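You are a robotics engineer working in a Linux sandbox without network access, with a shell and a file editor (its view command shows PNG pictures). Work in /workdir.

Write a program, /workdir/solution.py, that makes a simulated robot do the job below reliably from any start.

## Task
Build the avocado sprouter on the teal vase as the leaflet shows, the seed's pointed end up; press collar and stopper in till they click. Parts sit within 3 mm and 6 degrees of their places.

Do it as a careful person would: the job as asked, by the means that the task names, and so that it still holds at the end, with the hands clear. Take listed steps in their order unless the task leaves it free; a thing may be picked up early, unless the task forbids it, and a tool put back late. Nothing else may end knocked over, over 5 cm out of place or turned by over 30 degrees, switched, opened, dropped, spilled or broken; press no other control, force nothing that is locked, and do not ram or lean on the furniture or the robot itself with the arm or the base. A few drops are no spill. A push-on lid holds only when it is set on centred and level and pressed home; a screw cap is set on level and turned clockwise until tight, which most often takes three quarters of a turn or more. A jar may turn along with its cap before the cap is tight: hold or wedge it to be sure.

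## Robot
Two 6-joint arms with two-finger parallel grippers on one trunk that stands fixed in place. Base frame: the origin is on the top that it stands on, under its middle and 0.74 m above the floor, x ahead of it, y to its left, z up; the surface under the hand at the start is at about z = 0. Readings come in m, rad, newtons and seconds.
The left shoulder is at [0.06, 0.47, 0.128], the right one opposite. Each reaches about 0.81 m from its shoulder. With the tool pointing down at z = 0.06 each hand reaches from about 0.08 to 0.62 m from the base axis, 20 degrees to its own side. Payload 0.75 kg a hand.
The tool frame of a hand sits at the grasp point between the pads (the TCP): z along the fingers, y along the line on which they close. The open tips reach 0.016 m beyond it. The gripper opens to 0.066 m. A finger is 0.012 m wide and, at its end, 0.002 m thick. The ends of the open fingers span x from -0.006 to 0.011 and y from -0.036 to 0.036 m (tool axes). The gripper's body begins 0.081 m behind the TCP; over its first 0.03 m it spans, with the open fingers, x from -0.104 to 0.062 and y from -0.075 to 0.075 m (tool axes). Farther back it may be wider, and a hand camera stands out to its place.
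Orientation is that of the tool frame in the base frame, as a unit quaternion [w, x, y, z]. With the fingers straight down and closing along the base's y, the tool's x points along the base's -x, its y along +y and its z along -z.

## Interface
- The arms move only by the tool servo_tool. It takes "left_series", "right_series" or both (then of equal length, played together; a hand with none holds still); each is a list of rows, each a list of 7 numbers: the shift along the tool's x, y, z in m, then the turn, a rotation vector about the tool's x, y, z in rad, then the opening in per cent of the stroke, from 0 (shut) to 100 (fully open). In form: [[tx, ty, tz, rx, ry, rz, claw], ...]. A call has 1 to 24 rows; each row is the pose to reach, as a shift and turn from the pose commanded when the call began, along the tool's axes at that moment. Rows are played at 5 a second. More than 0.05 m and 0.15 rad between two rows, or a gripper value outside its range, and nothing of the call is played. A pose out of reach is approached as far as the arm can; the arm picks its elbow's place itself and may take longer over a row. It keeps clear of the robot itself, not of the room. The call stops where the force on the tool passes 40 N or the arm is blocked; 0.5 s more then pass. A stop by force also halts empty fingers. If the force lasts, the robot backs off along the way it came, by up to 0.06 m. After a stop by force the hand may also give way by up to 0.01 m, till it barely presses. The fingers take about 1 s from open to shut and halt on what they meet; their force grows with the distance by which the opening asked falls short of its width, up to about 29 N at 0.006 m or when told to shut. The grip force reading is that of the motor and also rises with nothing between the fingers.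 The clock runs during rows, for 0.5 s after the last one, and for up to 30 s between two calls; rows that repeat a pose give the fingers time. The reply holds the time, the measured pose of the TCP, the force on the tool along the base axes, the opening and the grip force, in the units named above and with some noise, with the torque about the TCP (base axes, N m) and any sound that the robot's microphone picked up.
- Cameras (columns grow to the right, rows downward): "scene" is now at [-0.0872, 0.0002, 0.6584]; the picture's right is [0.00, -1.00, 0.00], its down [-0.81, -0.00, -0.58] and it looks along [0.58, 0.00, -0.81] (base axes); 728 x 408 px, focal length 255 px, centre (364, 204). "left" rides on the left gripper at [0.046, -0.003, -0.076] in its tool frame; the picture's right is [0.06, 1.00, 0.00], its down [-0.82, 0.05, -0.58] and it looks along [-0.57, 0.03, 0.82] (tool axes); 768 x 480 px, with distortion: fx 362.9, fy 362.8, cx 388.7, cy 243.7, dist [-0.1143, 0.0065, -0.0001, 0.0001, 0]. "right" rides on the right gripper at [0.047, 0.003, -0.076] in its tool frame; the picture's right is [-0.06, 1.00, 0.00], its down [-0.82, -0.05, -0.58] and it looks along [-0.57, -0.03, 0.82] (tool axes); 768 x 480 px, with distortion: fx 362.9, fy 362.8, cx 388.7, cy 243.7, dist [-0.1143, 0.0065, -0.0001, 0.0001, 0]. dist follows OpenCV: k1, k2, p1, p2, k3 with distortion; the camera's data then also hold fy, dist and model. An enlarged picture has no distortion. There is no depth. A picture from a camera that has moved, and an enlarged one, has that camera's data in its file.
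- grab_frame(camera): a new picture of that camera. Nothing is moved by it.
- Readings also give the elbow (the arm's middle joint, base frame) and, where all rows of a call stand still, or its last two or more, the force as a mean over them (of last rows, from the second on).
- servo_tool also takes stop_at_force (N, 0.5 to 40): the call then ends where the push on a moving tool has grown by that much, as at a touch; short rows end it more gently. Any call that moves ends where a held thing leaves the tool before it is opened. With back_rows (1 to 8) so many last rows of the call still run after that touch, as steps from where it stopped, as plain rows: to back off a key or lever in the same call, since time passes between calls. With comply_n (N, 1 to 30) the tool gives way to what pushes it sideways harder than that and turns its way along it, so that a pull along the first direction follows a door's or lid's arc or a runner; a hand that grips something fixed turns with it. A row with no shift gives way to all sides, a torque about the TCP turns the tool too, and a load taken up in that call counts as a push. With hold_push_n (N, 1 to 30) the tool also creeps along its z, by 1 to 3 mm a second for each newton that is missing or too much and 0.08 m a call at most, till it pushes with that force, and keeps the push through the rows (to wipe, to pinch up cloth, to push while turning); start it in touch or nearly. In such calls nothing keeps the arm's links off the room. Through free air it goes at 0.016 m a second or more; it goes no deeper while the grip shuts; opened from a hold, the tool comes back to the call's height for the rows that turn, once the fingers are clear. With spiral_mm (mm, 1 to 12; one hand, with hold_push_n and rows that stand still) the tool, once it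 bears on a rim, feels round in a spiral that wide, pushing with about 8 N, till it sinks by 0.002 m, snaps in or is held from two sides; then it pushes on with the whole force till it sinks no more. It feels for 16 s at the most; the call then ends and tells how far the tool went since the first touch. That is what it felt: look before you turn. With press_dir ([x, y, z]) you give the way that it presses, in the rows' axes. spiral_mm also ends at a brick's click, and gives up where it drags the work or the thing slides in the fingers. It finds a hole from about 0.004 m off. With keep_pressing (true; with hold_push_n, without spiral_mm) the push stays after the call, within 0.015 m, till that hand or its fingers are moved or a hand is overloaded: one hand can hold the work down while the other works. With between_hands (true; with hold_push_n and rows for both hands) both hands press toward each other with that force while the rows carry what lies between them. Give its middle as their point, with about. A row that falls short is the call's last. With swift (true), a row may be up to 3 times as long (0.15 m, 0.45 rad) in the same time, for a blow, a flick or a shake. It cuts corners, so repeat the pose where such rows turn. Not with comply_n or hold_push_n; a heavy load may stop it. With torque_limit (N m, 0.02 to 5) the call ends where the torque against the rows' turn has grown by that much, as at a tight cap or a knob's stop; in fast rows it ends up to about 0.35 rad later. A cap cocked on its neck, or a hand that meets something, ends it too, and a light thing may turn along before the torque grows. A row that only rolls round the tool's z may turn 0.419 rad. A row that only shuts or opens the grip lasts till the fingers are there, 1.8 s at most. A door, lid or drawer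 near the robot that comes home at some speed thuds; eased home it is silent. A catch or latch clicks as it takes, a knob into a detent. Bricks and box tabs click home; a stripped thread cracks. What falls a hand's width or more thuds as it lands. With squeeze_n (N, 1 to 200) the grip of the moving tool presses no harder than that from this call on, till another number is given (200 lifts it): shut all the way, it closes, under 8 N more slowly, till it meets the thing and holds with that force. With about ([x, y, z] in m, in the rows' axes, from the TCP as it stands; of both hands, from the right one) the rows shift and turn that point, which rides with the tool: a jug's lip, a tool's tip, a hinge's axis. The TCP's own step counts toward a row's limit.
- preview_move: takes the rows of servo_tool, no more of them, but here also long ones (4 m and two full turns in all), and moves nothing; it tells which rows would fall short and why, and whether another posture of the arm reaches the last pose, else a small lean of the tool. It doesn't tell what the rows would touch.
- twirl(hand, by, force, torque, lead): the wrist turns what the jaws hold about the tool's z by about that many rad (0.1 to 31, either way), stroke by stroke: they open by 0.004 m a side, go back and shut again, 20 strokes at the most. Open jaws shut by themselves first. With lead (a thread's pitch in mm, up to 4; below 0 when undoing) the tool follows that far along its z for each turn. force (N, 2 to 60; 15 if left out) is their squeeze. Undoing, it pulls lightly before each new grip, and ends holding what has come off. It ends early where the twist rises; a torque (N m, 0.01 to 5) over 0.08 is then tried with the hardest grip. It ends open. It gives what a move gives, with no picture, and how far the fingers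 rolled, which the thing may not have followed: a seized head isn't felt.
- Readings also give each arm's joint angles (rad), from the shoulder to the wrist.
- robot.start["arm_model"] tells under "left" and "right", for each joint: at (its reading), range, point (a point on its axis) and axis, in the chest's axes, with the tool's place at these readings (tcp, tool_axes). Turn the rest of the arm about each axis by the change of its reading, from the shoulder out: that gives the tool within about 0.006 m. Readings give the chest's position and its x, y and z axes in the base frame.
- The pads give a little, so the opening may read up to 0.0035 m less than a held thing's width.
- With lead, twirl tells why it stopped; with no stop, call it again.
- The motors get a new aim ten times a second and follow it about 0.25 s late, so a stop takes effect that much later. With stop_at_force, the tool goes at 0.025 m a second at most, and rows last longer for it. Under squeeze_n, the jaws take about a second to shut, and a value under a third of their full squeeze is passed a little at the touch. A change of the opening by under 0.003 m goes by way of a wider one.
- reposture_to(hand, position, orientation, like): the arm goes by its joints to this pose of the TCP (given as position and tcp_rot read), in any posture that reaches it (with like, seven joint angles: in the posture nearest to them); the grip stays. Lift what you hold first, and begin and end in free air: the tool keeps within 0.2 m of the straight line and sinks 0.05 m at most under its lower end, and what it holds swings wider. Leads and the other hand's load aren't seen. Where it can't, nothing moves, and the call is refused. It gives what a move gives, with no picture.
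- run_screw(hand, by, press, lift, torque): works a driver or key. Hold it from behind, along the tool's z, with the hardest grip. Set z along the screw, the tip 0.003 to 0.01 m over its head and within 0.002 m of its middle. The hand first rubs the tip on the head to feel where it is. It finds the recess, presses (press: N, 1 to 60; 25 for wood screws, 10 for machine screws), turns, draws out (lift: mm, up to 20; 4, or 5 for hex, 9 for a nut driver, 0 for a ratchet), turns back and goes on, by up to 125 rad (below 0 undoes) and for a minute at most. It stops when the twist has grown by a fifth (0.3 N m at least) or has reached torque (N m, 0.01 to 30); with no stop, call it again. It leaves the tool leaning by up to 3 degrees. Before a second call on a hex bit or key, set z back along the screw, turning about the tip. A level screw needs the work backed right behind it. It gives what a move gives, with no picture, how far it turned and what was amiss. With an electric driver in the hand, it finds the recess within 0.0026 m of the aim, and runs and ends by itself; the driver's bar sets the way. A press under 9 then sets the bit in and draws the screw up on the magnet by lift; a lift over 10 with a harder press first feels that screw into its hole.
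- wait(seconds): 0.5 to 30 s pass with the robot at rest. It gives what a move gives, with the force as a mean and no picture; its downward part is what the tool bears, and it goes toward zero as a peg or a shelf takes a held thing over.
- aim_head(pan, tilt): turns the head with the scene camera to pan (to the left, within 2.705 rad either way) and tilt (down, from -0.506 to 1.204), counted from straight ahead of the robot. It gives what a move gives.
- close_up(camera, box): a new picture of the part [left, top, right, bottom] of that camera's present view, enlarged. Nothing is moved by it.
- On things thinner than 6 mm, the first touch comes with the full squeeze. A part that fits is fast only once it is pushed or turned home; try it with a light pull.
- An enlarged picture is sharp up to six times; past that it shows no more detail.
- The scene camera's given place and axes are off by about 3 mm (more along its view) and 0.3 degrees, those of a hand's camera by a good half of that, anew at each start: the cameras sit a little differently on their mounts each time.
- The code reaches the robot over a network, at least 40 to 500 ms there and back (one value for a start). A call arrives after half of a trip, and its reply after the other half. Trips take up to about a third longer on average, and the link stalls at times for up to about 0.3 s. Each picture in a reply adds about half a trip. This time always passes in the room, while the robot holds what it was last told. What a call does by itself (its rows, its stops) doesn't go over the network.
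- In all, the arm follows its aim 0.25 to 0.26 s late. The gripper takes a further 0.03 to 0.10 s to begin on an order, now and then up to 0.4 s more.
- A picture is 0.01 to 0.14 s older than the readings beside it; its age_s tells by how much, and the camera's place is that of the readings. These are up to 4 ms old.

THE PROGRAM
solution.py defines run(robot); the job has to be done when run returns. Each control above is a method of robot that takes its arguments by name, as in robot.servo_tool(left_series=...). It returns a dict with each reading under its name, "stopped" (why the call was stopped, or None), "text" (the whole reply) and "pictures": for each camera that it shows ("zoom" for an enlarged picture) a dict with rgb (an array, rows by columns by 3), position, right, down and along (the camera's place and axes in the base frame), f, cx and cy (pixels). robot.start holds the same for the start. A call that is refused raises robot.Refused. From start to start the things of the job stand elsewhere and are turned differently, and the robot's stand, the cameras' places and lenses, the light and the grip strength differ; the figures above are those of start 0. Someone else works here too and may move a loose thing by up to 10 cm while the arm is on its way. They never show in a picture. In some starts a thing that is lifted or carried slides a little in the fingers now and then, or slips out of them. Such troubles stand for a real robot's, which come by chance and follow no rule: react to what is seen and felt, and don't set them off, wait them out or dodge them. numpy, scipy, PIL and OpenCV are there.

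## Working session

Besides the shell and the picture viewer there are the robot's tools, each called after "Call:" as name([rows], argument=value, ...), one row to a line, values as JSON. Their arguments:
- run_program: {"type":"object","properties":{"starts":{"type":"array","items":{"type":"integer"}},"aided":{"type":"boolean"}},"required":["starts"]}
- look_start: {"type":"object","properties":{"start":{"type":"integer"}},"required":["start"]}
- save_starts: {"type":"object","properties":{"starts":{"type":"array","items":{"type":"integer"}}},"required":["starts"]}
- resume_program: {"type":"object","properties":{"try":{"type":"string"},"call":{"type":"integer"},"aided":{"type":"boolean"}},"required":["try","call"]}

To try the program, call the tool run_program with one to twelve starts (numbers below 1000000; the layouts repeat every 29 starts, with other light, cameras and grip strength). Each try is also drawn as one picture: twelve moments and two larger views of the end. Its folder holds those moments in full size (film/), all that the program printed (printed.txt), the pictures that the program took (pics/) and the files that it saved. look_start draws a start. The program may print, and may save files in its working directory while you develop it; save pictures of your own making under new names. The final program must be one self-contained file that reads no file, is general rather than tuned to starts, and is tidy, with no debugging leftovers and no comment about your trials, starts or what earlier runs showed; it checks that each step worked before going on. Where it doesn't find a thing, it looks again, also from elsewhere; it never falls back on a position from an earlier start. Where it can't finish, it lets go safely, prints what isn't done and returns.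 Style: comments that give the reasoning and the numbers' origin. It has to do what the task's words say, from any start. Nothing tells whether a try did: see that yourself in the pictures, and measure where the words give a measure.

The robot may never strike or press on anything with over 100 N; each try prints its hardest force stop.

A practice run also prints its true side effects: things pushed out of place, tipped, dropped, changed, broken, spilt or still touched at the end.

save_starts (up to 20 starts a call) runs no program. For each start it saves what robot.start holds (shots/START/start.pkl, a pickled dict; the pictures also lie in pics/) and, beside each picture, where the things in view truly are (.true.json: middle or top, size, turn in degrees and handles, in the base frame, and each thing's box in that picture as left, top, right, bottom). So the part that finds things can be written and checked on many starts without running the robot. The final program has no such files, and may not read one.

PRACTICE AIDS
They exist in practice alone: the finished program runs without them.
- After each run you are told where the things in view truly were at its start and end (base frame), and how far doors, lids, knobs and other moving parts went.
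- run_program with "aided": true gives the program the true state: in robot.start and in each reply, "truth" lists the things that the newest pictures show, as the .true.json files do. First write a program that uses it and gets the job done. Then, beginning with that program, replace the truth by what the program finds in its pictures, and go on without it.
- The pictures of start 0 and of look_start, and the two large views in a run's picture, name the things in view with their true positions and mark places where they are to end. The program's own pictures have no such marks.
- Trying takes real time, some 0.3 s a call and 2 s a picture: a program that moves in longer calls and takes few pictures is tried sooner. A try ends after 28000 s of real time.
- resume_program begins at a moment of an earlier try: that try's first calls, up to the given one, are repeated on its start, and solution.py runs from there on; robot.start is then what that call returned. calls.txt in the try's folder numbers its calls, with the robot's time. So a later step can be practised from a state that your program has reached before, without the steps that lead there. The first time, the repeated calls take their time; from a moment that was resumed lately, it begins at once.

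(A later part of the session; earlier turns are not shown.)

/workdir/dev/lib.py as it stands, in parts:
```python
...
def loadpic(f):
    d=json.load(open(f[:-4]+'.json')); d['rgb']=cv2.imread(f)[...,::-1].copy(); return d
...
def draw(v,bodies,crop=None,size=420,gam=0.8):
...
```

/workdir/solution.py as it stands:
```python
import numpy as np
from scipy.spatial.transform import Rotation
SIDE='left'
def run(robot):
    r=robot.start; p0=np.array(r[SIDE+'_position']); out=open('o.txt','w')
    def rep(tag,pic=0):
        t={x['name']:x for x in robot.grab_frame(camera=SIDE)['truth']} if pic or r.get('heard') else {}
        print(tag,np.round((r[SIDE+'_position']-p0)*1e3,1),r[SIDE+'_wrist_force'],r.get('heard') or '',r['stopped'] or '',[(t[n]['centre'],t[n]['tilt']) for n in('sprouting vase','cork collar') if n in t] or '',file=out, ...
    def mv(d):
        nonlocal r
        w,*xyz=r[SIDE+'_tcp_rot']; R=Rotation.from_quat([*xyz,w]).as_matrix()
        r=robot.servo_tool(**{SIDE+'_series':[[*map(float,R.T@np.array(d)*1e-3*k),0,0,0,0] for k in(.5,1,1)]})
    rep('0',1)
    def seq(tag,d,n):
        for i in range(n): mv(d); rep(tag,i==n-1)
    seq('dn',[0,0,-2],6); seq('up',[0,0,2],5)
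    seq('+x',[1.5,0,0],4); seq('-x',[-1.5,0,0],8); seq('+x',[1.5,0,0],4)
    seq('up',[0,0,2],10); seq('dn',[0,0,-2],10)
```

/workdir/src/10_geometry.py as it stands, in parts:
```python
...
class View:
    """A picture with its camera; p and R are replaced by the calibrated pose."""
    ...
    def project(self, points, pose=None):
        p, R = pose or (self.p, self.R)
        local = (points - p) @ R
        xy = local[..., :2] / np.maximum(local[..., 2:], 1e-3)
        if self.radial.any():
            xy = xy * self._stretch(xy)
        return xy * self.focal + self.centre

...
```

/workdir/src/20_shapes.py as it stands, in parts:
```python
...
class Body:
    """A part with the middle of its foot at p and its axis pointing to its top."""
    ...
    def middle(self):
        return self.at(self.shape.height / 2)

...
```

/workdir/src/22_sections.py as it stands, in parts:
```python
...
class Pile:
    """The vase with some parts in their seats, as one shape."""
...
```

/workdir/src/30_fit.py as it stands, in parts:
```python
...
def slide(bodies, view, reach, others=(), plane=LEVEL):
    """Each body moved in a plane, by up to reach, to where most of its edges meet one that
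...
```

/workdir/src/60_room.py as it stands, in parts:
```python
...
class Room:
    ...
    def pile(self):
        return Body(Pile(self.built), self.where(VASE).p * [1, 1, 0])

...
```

```bash
cd /workdir && python3 - <<'E'
exec(open('/workdir/dev/lib.py').read())
f=sorted(glob.glob('runs/016_start39/pics/*scene.png'))[-1]; v=View(loadpic(f))
print(v.project(np.array([[.205,.017,.09],[.205,.017,.225],[.205,.06,.11]])))
E
cat > dev/e9.py <<'E'
import numpy as np,pickle
from scipy.spatial.transform import Rotation
SIDE='right'
def run(robot):
    r=robot.start; p0=np.array(r[SIDE+'_position']); L=[]
    def rep(tag):
        o=robot.close_up(camera='scene',box=[322,150,392,240])
        L.append((tag,np.round((r[SIDE+'_position']-p0)*1e3,1),r[SIDE+'_wrist_force'],(r.get('heard') or '')+(o.get('heard') or ''),o['pictures']['zoom']))
    def mv(d):
        nonlocal r
        w,*xyz=r[SIDE+'_tcp_rot']; R=Rotation.from_quat([*xyz,w]).as_matrix()
        r=robot.servo_tool(**{SIDE+'_series':[[*map(float,R.T@np.array(d)*1e-3*k),0,0,0,0] for k in(.5,1,1)]})
    rep('0')
    def seq(tag,d,n):
        for i in range(n): mv(d); rep(tag)
    seq('dn',[0,0,-2],4); seq('-y',[0,-1,0],8); seq('+y',[0,1,0],8);seq('up',[0,0,2],6)
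    seq('+y',[0,1,0],4); seq('-y',[0,-1,0],10); seq('+y',[0,1,0],6)
    pickle.dump(L,open('o.pkl','wb'))
E
cp dev/e9.py solution.py
```

```text
[[356.56 197.19]
 [354.94 164.62]
 [338.18 193.17]]
```

Call:
resume_program(try="016_start39", call=219, aided=true)

```text
start 39: the program ran to its end; ended at 406 s after 93 calls; force stops 1, the hardest at 60 N; side effects: none; picture: runs/020_start39/film.png
truly, at the start (base frame, m): sprouting vase middle [0.205, 0.017, 0.056], turned -178.0 degrees; seed cradle middle [0.087, -0.148, 0.01], turned 98.0 degrees; avocado seed middle [0.32, -0.12, 0.027], turned -18.0 degrees; glass dome middle [0.241, -0.396, 0.042], turned 143.0 degrees; cork collar middle [0.327, 0.117, 0.011], turned 151.0 degrees; vent stopper middle [0.375, -0.291, 0.012], turned -8.0 degrees; sprouter leaflet middle [0.527, 0.023, 0.133], turned -83.0 degrees; sprouter parts tray middle [0.272, -0.22, 0.007], turned -90.0 degrees
truly, at the end (base frame, m): sprouting vase middle [0.205, 0.017, 0.056], turned -178.0 degrees; seed cradle middle [0.205, 0.018, 0.126], turned 83.0 degrees; avocado seed middle [0.206, 0.019, 0.145], turned -31.0 degrees; glass dome middle [0.282, -0.593, 0.028], turned -168.0 degrees; cork collar middle [0.205, 0.017, 0.115], turned 126.0 degrees; vent stopper middle [0.375, -0.291, 0.012], turned -8.0 degrees; sprouter parts tray middle [0.272, -0.22, 0.007], turned -90.0 degrees
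```

```bash
cd /workdir && mkdir -p /tmp/v && python3 - <<'E'
exec(open('/workdir/dev/lib.py').read())
L=pickle.load(open('runs/020_start39/o.pkl','rb'))
v=View(L[0][4]); pile,=slide([Body(Pile(PARTS),[.205,.017,0])],v,.01); pile=fit(pile,[v],np.array([2,2,.5])*MM,.2*DEG)
mem=[Body(s,pile.at(m.p[2])) for s,m in pile.shape.members.items()]
cv2.imwrite('/tmp/v/a.png',draw(v,[pile]))
base=None
for tag,p,F,h,pic in L:
    v=View(pic); b=[fit(m,[v],np.array([.3,2,.2])*MM,np.array([.01,.01,0])*DEG,others=[o for o in mem if o is not m]) for m in mem]
    y=np.array([x.middle[1] for x in b])/MM
    if base is None: base=y[0]; print([round(x.score,2) for x in b])
    print(tag,p,F,np.round(y-base,1),h)
E
```

```text
[0.6, 0.82, 0.62, 0.79, 0.21, 0.08]
0 [0. 0. 0.] [-0.2, 0.5, 3.6] [ 0.  -0.2  0.2  1.7  0.2  1.6] 
dn [-0.1 -0.5 -2.1] [-1.5, 1.9, 3.4] [-0.  -0.2  0.2  1.7  0.1  0.6] 
dn [-0.3 -0.8 -4.2] [0.3, -0.5, 3.7] [-0.1 -0.2  0.2  1.7  0.1  1.2] 
dn [-0.3 -1.1 -5.2] [-0.2, 0.6, 2.8] [-0.1 -0.2  0.2  1.7  0.2  1. ] 
dn [-0.5 -0.9 -8.1] [-0.1, 1.2, 3.3] [-0.1 -0.2  0.2  1.7  0.2  0.8] 
-y [-0.6 -1.  -8.4] [0.3, 1.6, 3.2] [-0.  -0.2  0.2  1.7  0.2  1.3] 
-y [ 0.3 -2.5 -8.7] [1.3, 2.2, 1.6] [-0.1 -0.2  0.2  1.7  0.2  0.7] 
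-y [ 0.1 -3.3 -9.6] [2.1, 3.3, 1.5] [-0.1 -0.2  0.2  1.7  0.2  1.1] 
-y [ 0.5 -4.  -9.6] [2.3, 3.0, 1.3] [-0.1 -0.2  0.2  1.7  0.1 -0.1] 
-y [ 0.4 -5.1 -9.4] [1.9, 3.1, 1.6] [-0.  -0.2  0.2  1.7  0.1  0.9] 
-y [ 0.2 -6.4 -9.8] [3.0, 3.0, 1.9] [-0.1 -0.2  0.2  1.7  0.2  0.3] 
-y [-0.1 -6.7 -9.6] [2.4, 3.5, 1.8] [-0.1 -0.3  0.2  1.7  0.2  0.2] 
-y [-0.5 -7.1 -9.6] [2.9, 3.4, 1.0] [-0.1 -0.2  0.2  1.7  0.2  1.4] 
+y [ 0.  -7.9 -9.9] [2.3, 2.2, 1.3] [-0.2 -0.2  0.2  1.7  0.1  0.1] 
+y [ -0.1  -7.9 -10. ] [1.4, 0.5, 0.9] [-0.1 -0.2  0.2  1.7  0.2  0.9] 
+y [ -0.4  -7.5 -10.1] [-0.6, -0.3, 1.2] [-0.  -0.2  0.2  1.7  0.2  0.2] 
+y [ -1.1  -6.6 -10.9] [-0.8, -1.9, 0.0] [-0.  -0.2  0.2  1.7  0.1  0.7] 
+y [ -1.2  -6.1 -11.1] [-0.7, -1.9, 0.0] [-0.1 -0.2  0.2  1.7  0.2 -0.2] 
+y [ -1.4  -5.6 -11.3] [-1.4, -1.7, -0.1] [-0.1 -0.2  0.2  1.7  0.1  0.1] 
+y [ -1.8  -4.9 -12.1] [-1.3, -2.0, -0.8] [-0.  -0.2  0.2  1.7  0.1  1.6] 
+y [ -2.4  -2.9 -12.4] [-2.1, -3.3, -1.0] [-0.  -0.2  0.2  1.7  0.2  1.4] 
up [ -2.   -2.6 -11.5] [-1.5, -1.6, -4.1] [-0.1 -0.2  0.2  1.7  0.1  1.4] 
up [ -2.1  -3.1 -10.2] [-0.6, -1.4, -3.4] [ 0.  -0.2  0.2  1.7  0.1 -0. ] 
up [-1.6 -2.9 -7.8] [-1.0, 0.2, -3.0] [-0.  -0.2  0.2  1.7  0.1  0.5] 
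up [-1.8 -2.9 -6.2] [0.1, -0.3, -3.9] [ 0.  -0.2  0.2  1.7  0.1  0.3] 
up [-1.3 -2.5 -3.3] [-0.2, -1.2, -3.1] [-0.2 -0.2  0.2  1.7  0.1  1.3] 
up [-1.4 -2.6 -2.1] [-0.8, -0.6, -3.1] [-0.1 -0.2  0.2  1.7  0.2  1.1] 
+y [-1.1 -2.1 -0.7] [-0.7, -1.3, -3.4] [-0.1 -0.2  0.2  1.7  0.1  0.1] 
+y [-1.2 -1.5 -0.5] [-1.8, -2.4, -2.6] [ 0.  -0.2  0.2  1.7  0.2 -0.1] 
+y [-1.  -1.2 -0.3] [-2.5, -2.0, -2.8] [ 0.  -0.2  0.2  1.7  0.1  1.3] 
+y [-0.6 -0.3 -0.9] [-1.5, -2.4, -1.8] [-0.1 -0.2  0.2  1.7  0.2  0.7] 
-y [-0.4 -0.1 -0.7] [-2.4, -3.2, -0.8] [-0.  -0.2  0.2  1.7  0.2 -0.1] 
-y [-0.3  0.  -0.5] [0.4, -0.1, -1.5] [ 0.  -0.2  0.2  1.7  0.2  1.3] 
-y [-0.6  0.1 -0.4] [0.3, 1.5, -0.1] [-0.1 -0.2  0.2  1.7  0.2  1.1] 
-y [ 0.2 -0.9  0.2] [1.8, 2.9, 0.0] [-0.  -0.2  0.2  1.7  0.2  1.4] 
-y [-0.6 -1.5  1.5] [2.1, 2.8, 0.6] [-0.1 -0.2  0.2  1.7  0.1  1.4] 
-y [-0.3 -2.2  1.4] [2.2, 2.8, 1.6] [-0.1 -0.2  0.2  1.7  0.1  1.2] 
-y [-0.4 -2.3  1.2] [3.2, 2.7, 1.3] [-0.1 -0.2  0.2  1.7  0.1  0.5] 
-y [ 0.2 -4.1  1.8] [2.0, 3.3, 1.2] [-0.1 -0.2  0.2  1.7  0.1 -0.2] 
-y [ 0.  -4.3  2.1] [2.2, 2.6, 2.2] [ 0.  -0.2  0.2  1.7  0.2  0.5] 
-y [ 0.1 -5.4  2.4] [3.1, 3.4, 2.7] [ 0.  -0.2  0.2  1.7  0.1  0. ] 
+y [ 0.  -5.6  2.2] [2.9, 2.1, -0.1] [-0.1 -0.2  0.2  1.7  0.1  0.8] 
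+y [-0.4 -5.3  2.1] [0.3, 0.3, 1.2] [-0.1 -0.2  0.2  1.7  0.2  1. ] 
+y [-0.7 -5.2  2.3] [-0.5, -1.4, 0.3] [-0.1 -0.2  0.2  1.7  0.2  1. ] 
+y [-0.2 -4.9  1.6] [-1.7, -1.6, 1.3] [-0.1 -0.2  0.2  1.7  0.1  0.7] 
+y [-0.9 -3.6  1.4] [-0.8, -2.0, -0.8] [-0.1 -0.2  0.2  1.7  0.2 -0. ] 
+y [-0.9 -2.9  0.5] [-1.7, -2.5, 0.0] [-0.1 -0.2  0.2  1.7  0.2  0.9] 
```

View /tmp/v/a.png

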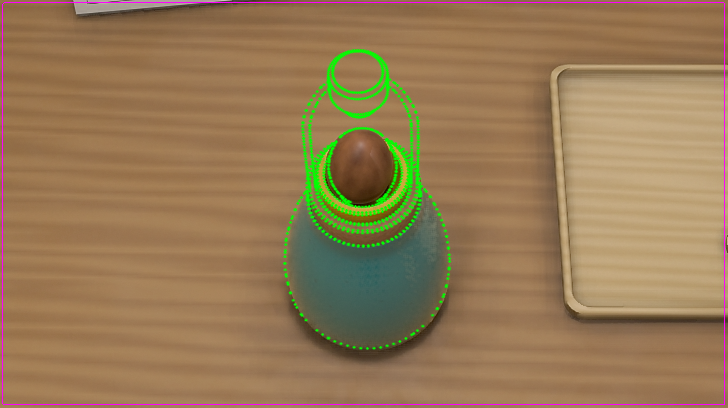

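View /workdir/runs/020_start39/film.png

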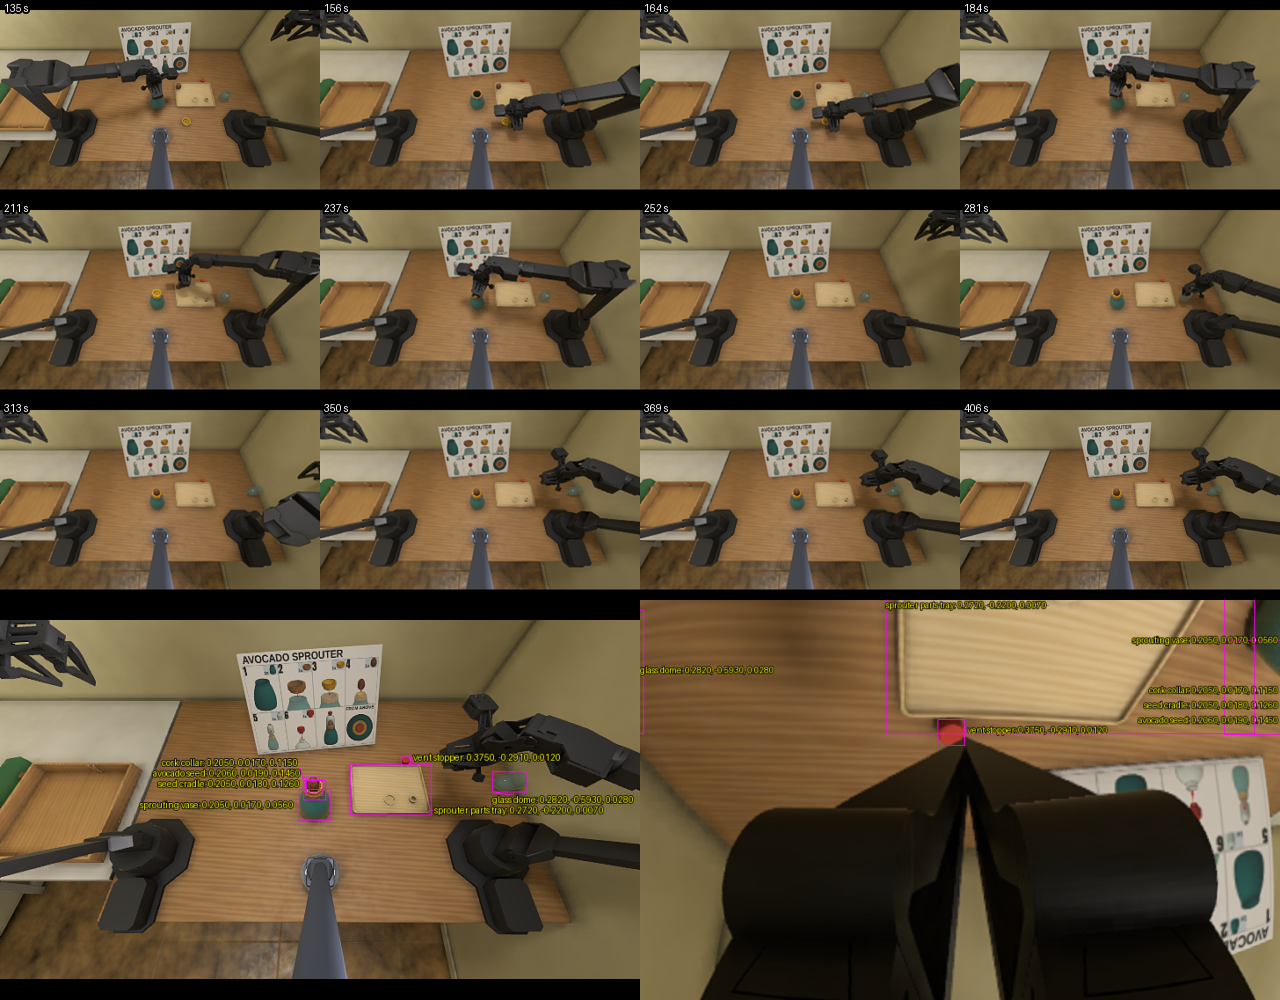

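Call:
resume_program(try="016_start39", call=220, aided=true)

```text
start 39: the program ran to its end; ended at 417 s after 93 calls; force stops 0; side effects: sp stopper is still touched; picture: runs/021_start39/film.png
truly, at the start (base frame, m): sprouting vase middle [0.205, 0.017, 0.056], turned -178.0 degrees; seed cradle middle [0.087, -0.148, 0.01], turned 98.0 degrees; avocado seed middle [0.32, -0.12, 0.027], turned -18.0 degrees; glass dome middle [0.241, -0.396, 0.042], turned 143.0 degrees; cork collar middle [0.327, 0.117, 0.011], turned 151.0 degrees; vent stopper middle [0.375, -0.291, 0.012], turned -8.0 degrees; sprouter leaflet middle [0.527, 0.023, 0.133], turned -83.0 degrees; sprouter parts tray middle [0.272, -0.22, 0.007], turned -90.0 degrees
truly, at the end (base frame, m): sprouting vase middle [0.205, 0.017, 0.056], turned -179.0 degrees; seed cradle middle [0.204, 0.017, 0.126], turned 81.0 degrees; avocado seed middle [0.205, 0.018, 0.145], turned -32.0 degrees; glass dome middle [0.204, 0.017, 0.17], turned -156.0 degrees; cork collar middle [0.205, 0.017, 0.115], turned 127.0 degrees; vent stopper middle [0.204, 0.017, 0.214], turned 73.0 degrees; sprouter parts tray middle [0.272, -0.22, 0.007], turned -90.0 degrees; sprouter leaflet middle [0.527, 0.023, 0.133], turned -83.0 degrees
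```

```bash
cd /workdir && cat > dev/n3.py <<'E'
exec(open('/workdir/dev/lib.py').read())
L=pickle.load(open(sorted(glob.glob('runs/*/o.pkl'))[-1],'rb'))
v=View(L[0][4]); pile,=slide([Body(Pile(PARTS),[.205,.017,0])],v,.01); pile=fit(pile,[v],np.array([2,2,.5])*MM,.2*DEG)
mem=[Body(s,pile.at(m.p[2])) for s,m in pile.shape.members.items()]
base=None
for tag,p,F,h,pic in L:
    v=View(pic); b=[fit(m,[v],np.array([.3,2,.2])*MM,np.array([.01,.01,0])*DEG,others=[o for o in mem if o is not m]) for m in mem]
    y=np.array([x.middle[1] for x in b])/MM
    if base is None:
        base=y[0]; print([round(x.score,2) for x in b])
        if b[-1].score<.3: break
    print(tag,*p[1:],*F[1:],np.round(y-base,1)[[0,1,2,4,5]],h)
E
python3 dev/n3.py
```

```text
[0.71, 0.67, 0.37, 0.74, 0.44, 0.22]
```

```bash
cd /workdir && sed -i 's/if b\[-1\].score<.3: break/cv2.imwrite("\/tmp\/v\/a.png",draw(v,b))/' dev/n3.py && python3 dev/n3.py; cat runs/020_start39/calls.txt | sed -n '150,175p' | tr '\n' ';'; ls runs/020_start39/pics | head
```

```text
[0.71, 0.67, 0.37, 0.74, 0.44, 0.22]
0 0.0 0.0 5.2 9.0 [0.  0.2 0.9 0.4 1.2] pop
dn -0.5 -0.2 5.7 9.3 [0.  0.2 0.7 0.3 0.5] 
dn -0.5 -0.2 5.3 9.5 [0.  0.2 1.3 0.1 0.4] 
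dn -0.5 -0.2 4.0 10.1 [0.2 0.5 1.  0.2 0.4] pop
dn -0.6 -0.1 3.2 11.5 [ 0.1 -0.   1.1  0.8 -0.3] snap
-y -1.3 -0.2 3.4 10.7 [ 0.1  0.1  0.8  0.2 -0.5] snap
-y -1.6 -0.3 4.2 11.1 [ 0.1 -0.   0.7  1.4 -0.3] snap
-y -2.2 -0.5 5.9 10.5 [ 0.1 -0.1  0.8  1.4  0.7] snap
-y -2.7 -0.3 7.3 11.3 [ 0.2 -0.   0.7  1.3  1.1] 
-y -3.6 -0.4 9.2 11.6 [0.1 0.4 0.6 0.9 1.6] 
-y -4.2 -0.3 9.3 11.5 [0.  0.3 0.7 0.3 0.9] 
-y -4.5 -0.3 8.1 11.2 [ 0.1  0.3  0.6 -0.3  0.7] 
-y -5.4 -0.3 9.7 11.4 [ 0.   0.1  0.1 -0.7 -0.1] 
+y -5.6 -0.3 7.2 8.9 [ 0.   0.2  0.1 -0.9  0.6] 
+y -5.7 -0.3 3.0 6.6 [ 0.   0.2  0.  -0.8  0.9] 
+y -5.8 -0.3 -3.6 3.4 [ 0.  -0.1 -0.  -0.5  0.8] 
+y -5.8 -0.3 -3.8 4.0 [ 0.1 -0.2 -0.1  0.4  0.7] 
+y -5.3 -0.4 -6.0 3.5 [ 0.  -0.2 -0.  -0.8 -0.1] 
+y -4.6 -0.5 -7.5 3.3 [-0.  -0.2 -0.2 -0.6  0.8] 
+y -4.2 -0.5 -7.7 3.9 [ 0.   0.1 -0.1  0.2  2. ] 
+y -3.7 -0.5 -8.6 3.0 [ 0.   0.  -0.2  0.6  0.8] 
up -3.1 -0.2 -7.9 2.1 [-0.   0.1 -0.1  0.8  1.1] 
up -2.8 -0.1 -7.7 -0.1 [0.1 0.3 0.  1.  0.5] snap
up -2.6 0.0 -6.9 -3.0 [ 0.1  0.3 -0.   1.1 -0.6] 
up -2.7 0.1 -5.3 -3.4 [ 0.1  0.2  0.   0.8 -0.5] 
up -2.9 1.3 -7.6 -5.1 [ 0.1 -0.2 -0.4  0.2 -1.1] 
up -3.0 2.9 -8.1 -4.4 [ 0.1 -0.2 -0.6  0.1 -0.4] 
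+y -2.4 2.8 -7.8 -5.3 [ 0.1  0.  -0.2  0.8 -0.8] 
+y -2.2 3.0 -7.5 -5.3 [ 0.1  0.1 -0.2  1.  -0.3] 
+y -1.5 2.2 -8.8 -5.3 [ 0.1  0.2 -0.2  1.3 -0. ] 
+y -0.8 1.8 -9.4 -4.0 [ 0.1  0.2 -0.3  1.5  0.9] 
-y -0.7 2.3 -8.1 -4.9 [0.1 0.2 0.  1.6 0.2] 
-y -0.6 2.3 -3.7 -1.1 [0.1 0.2 0.  1.6 0.6] 
-y -0.6 2.2 2.7 1.1 [0.1 0.2 0.  1.6 0.4] 
-y -1.0 0.5 6.5 2.7 [ 0.1  0.2 -0.   1.1  1.2] 
-y -1.1 0.4 7.9 6.0 [ 0.1  0.2 -0.   1.1  0.8] 
-y -1.1 0.4 8.5 4.4 [ 0.1  0.2 -0.1  1.1  0.8] 
-y -1.5 0.3 9.0 5.4 [ 0.1  0.3 -0.   1.2  0.7] 
-y -2.8 0.1 9.5 5.6 [ 0.1  0.2 -0.   0.9 -0.2] 
-y -3.9 0.0 10.0 4.1 [ 0.1  0.2  0.   0.3 -0. ] 
-y -4.1 0.0 9.1 4.1 [ 0.1  0.2 -0.   0.2  0.7] 
+y -4.2 0.0 8.9 3.0 [ 0.1  0.1  0.   0.  -1.3] 
+y -4.3 0.0 4.1 1.4 [ 0.1  0.1  0.  -0.1 -0.8] 
+y -4.4 0.0 0.7 0.0 [ 0.1  0.1  0.  -0.1 -0.3] 
+y -4.4 -0.2 -4.3 -4.3 [ 0.1 -0.1 -0.  -0.3 -0.8] 
+y -4.3 0.5 -5.2 -3.4 [ 0.1 -0.1  0.  -0.3 -0.2] 
+y -3.8 2.1 -7.6 -4.4 [ 0.1  0.3 -0.1  0.5 -0.4] 
150 259.8 s grab_frame;151 262.4 s close_up;152 265.3 s servo_tool;153 266.3 s servo_tool;154 267.3 s servo_tool;155 268.2 s servo_tool;156 271.2 s servo_tool;157 272.2 s servo_tool;158 273.1 s servo_tool;159 274.1 s servo_tool;160 275.1 s servo_tool;161 276.0 s servo_tool;162 277.0 s servo_tool;163 278.4 s servo_tool;164 280.5 s servo_tool;165 280.6 s close_up;166 284.0 s servo_tool;167 285.7 s servo_tool;168 285.8 s close_up;169 288.3 s servo_tool;170 289.6 s servo_tool;171 292.6 s servo_tool;172 292.6 s close_up;173 294.2 s servo_tool;174 295.2 s servo_tool;175 296.2 s servo_tool;256_zoom.json
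256_zoom.png
259_zoom.json
259_zoom.png
261_zoom.json
261_zoom.png
263_zoom.json
263_zoom.png
265_zoom.json
265_zoom.png
```

View /tmp/v/a.png

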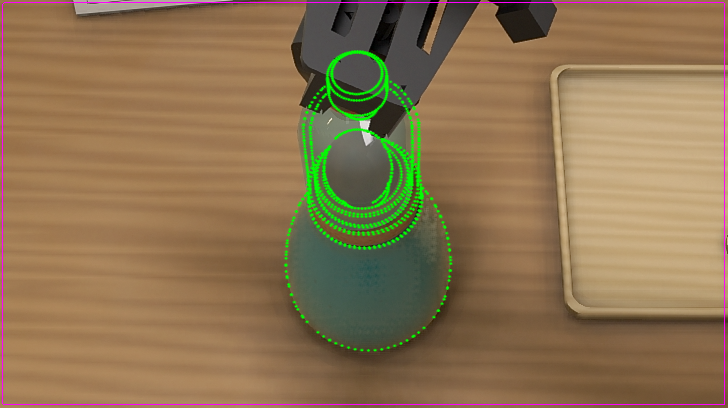

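```bash
cd /workdir && python3 - <<'E'
import numpy as np
def rd(f): return np.array([float(l.split()[1]) for l in open(f) if l[0].isdigit()])
a,b=rd('runs/016_start39/calls.txt'),rd('runs/020_start39/calls.txt'); n=219
da,db=np.diff(a[:n]),np.diff(b[:n])
for i in np.flatnonzero(abs(da-db)>.45): print(i+2,round(da[i],1),round(db[i],1))
E
sed -n '/dome right/,/stopper right/p' runs/016_start39/log.txt | grep -v "nudge\|lower\|refit\|confirm" | cut -c1-170; grep "^learn" runs/016_start3[79]/log.txt | cut -c6-110
```

```text
166 6.4 3.4
184 1.4 2.0
187 6.0 3.7
190 5.2 4.6
196 2.3 1.3
198 2.3 0.9
205 5.6 2.9
207 2.4 1.8
[145] dome right 0.58 pitch 10 [0.206 0.016 0.125]
  route right 0.1 0.025 1 2 1
learn right 0.94 24 moved [0.4 0.3 1.8] [ 0.18 -0.34 -0.  ] rms 1.92
    dome [0.63, 0.12, 0.17, 0.16, 0.15]
  standoff [ 0.9  1.1 -0.4] [-0.  0.  1.] 0.63 | true [0.241, -0.396, 0.042] tilt 0 mine [ 239.5 -396.1   40.8] 0.1
  arrive [-2.5 -1.6 -1.9]
  width 0.0539
  load [ 2.   0.1 -0.4] [ 0. -0. -0.] 0.58 0.0539 | true [0.24, -0.396, 0.061] tilt 1 mine [ 238.6 -396.2   60.2] 0.9
  direct 0.25
  route right 0.1 0.025 26 2 1
  load [ 0.1  0.  -0. ] [-0.  -0.1  0. ] 0.63 0.0539 | true [0.207, 0.028, 0.217] tilt 1 mine [207.9  27.6 216.3] 0.9
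  seat cradle [206.5  17.6   0.2] 0.65 [-0.  0. -0.] 0.75 | true [0.205, 0.018, 0.126] tilt 0 mine [206.4  17.8 126.4] 0.0
  load [-0. -0. -0.] [-0.   0.1  0. ] 0.61 0.0539 | true [0.205, 0.021, 0.184] tilt 0 mine [205.6  20.4 183.3] 0.2
  seat cradle [206.3  17.2   0.6] 0.62 [ 0.   0.2 -0. ] 0.63 | true [0.205, 0.018, 0.126] tilt 0 mine [206.3  17.6 126.8] 0.0
  set [-0.1  0.7 -0.7] [0.  0.1] 0.73 | true [0.205, 0.019, 0.167] tilt 0 mine [206.2  18.3 166.9] 0.1
  route right 0.1 0.025 1 2 1
  direct 1.39
[189] stopper right 1.39 pitch 18 [0.206 0.018 0.2  ]
016_start37/log.txt:learn left 0.97 38 moved [ 4.2  3.9 -0.5] [-3.77  1.67  1.  ] rms 0.12
016_start37/log.txt:learn left 0.96 33 moved [-5.   8.  -1.8] [ 0.16 -0.08  0.23] rms 0.18
016_start37/log.txt:learn left 0.94 40 moved [-0.7 -1.6  2.5] [-0.02 -0.08  0.25] rms 0.21
016_start37/log.txt:learn left 0.93 33 moved [-0.3  0.2  0.3] [-0.08 -0.06  0.01] rms 0.21
016_start37/log.txt:learn left 0.88 28 moved [-0.2 -0.1 -0.3] [-0.04 -0.02  0.03] rms 0.23
016_start37/log.txt:learn right 0.94 31 moved [-4.2 -0.3 -2.1] [-0.34 -0.22  1.84] rms 0.23
016_start37/log.txt:learn right 0.94 24 moved [0.  2.4 0.8] [0.13 0.03 0.15] rms 0.23
016_start37/log.txt:learn right 0.95 33 moved [0.8 0.1 0.7] [ 0.   -0.13  0.13] rms 0.23
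016_start37/log.txt:learn right 0.95 33 moved [ 0.5 -0.7  0.7] [ 0.08 -0.04  0.02] rms 0.24
016_start37/log.txt:learn right 0.96 36 moved [-0.1 -0.2  0.2] [ 0.09 -0.    0.05] rms 0.24
016_start37/log.txt:learn right 0.96 14 moved [0.1 0.1 0.1] [ 0.01 -0.03 -0.  ] rms 0.24
016_start37/log.txt:learn right 0.83 15 moved [0.1 0.3 0.3] [ 0.07 -0.01 -0.  ] rms 0.25
016_start37/log.txt:learn right 0.9 13 moved [0.3 0.  0.1] [-0.03 -0.05  0.03] rms 0.27
016_start37/log.txt:learn right 0.94 25 moved [ 0.4  0.2 -0.1] [0.14 0.03 0.02] rms 0.28
016_start37/log.txt:learn left 0.87 21 moved [ 0.1 -0.1 -0.3] [ 0.04 -0.01  0.01] rms 0.28
016_start39/log.txt:learn left 0.0 0 
016_start39/log.txt:learn left 0.35 12 
016_start39/log.txt:learn left 0.0 0 
016_start39/log.txt:learn left 0.7 17 moved [ 0.9 -0.2  0.1] [-1.85  1.26 -3.46] rms 0.4
016_start39/log.txt:learn left 0.96 16 moved [-0.8  1.4 -0.6] [ 0.38 -0.31  0.11] rms 0.36
016_start39/log.txt:learn right 0.96 25 moved [-0.5  2.9 -0.2] [-0.2   0.14 -1.24] rms 0.29
016_start39/log.txt:learn right 0.95 21 moved [ 3.5 -2.3 -0.2] [-0.25 -0.09 -0.  ] rms 0.27
016_start39/log.txt:learn right 0.75 17 moved [ 1.1 -0.6 -0.1] [-0.16  0.09  0.03] rms 2.93
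016_start39/log.txt:learn right 0.94 28 moved [-0.5  1.3 -3.6] [-0.45  0.08  0.06] rms 2.5
016_start39/log.txt:learn right 0.94 18 moved [-0.7 -0.6  0.5] [ 0.    0.08 -0.01] rms 2.35
016_start39/log.txt:learn left 0.9 20 moved [-0.2  0.4 -1.2] [ 0.17 -0.02 -0.08] rms 2.21
016_start39/log.txt:learn right 0.87 23 moved [-0.1  0.4 -1. ] [-0.01 -0.02  0.19] rms 2.09
016_start39/log.txt:learn right 0.94 20 moved [ 0.2  0.2 -0.1] [ 0.01 -0.04  0.01] rms 1.98
016_start39/log.txt:learn right 0.94 24 moved [0.4 0.3 1.8] [ 0.18 -0.34 -0.  ] rms 1.92
016_start39/log.txt:learn right 0.94 28 moved [-0.1 -0.1  0. ] [ 0.02 -0.03  0.01] rms 1.82
```

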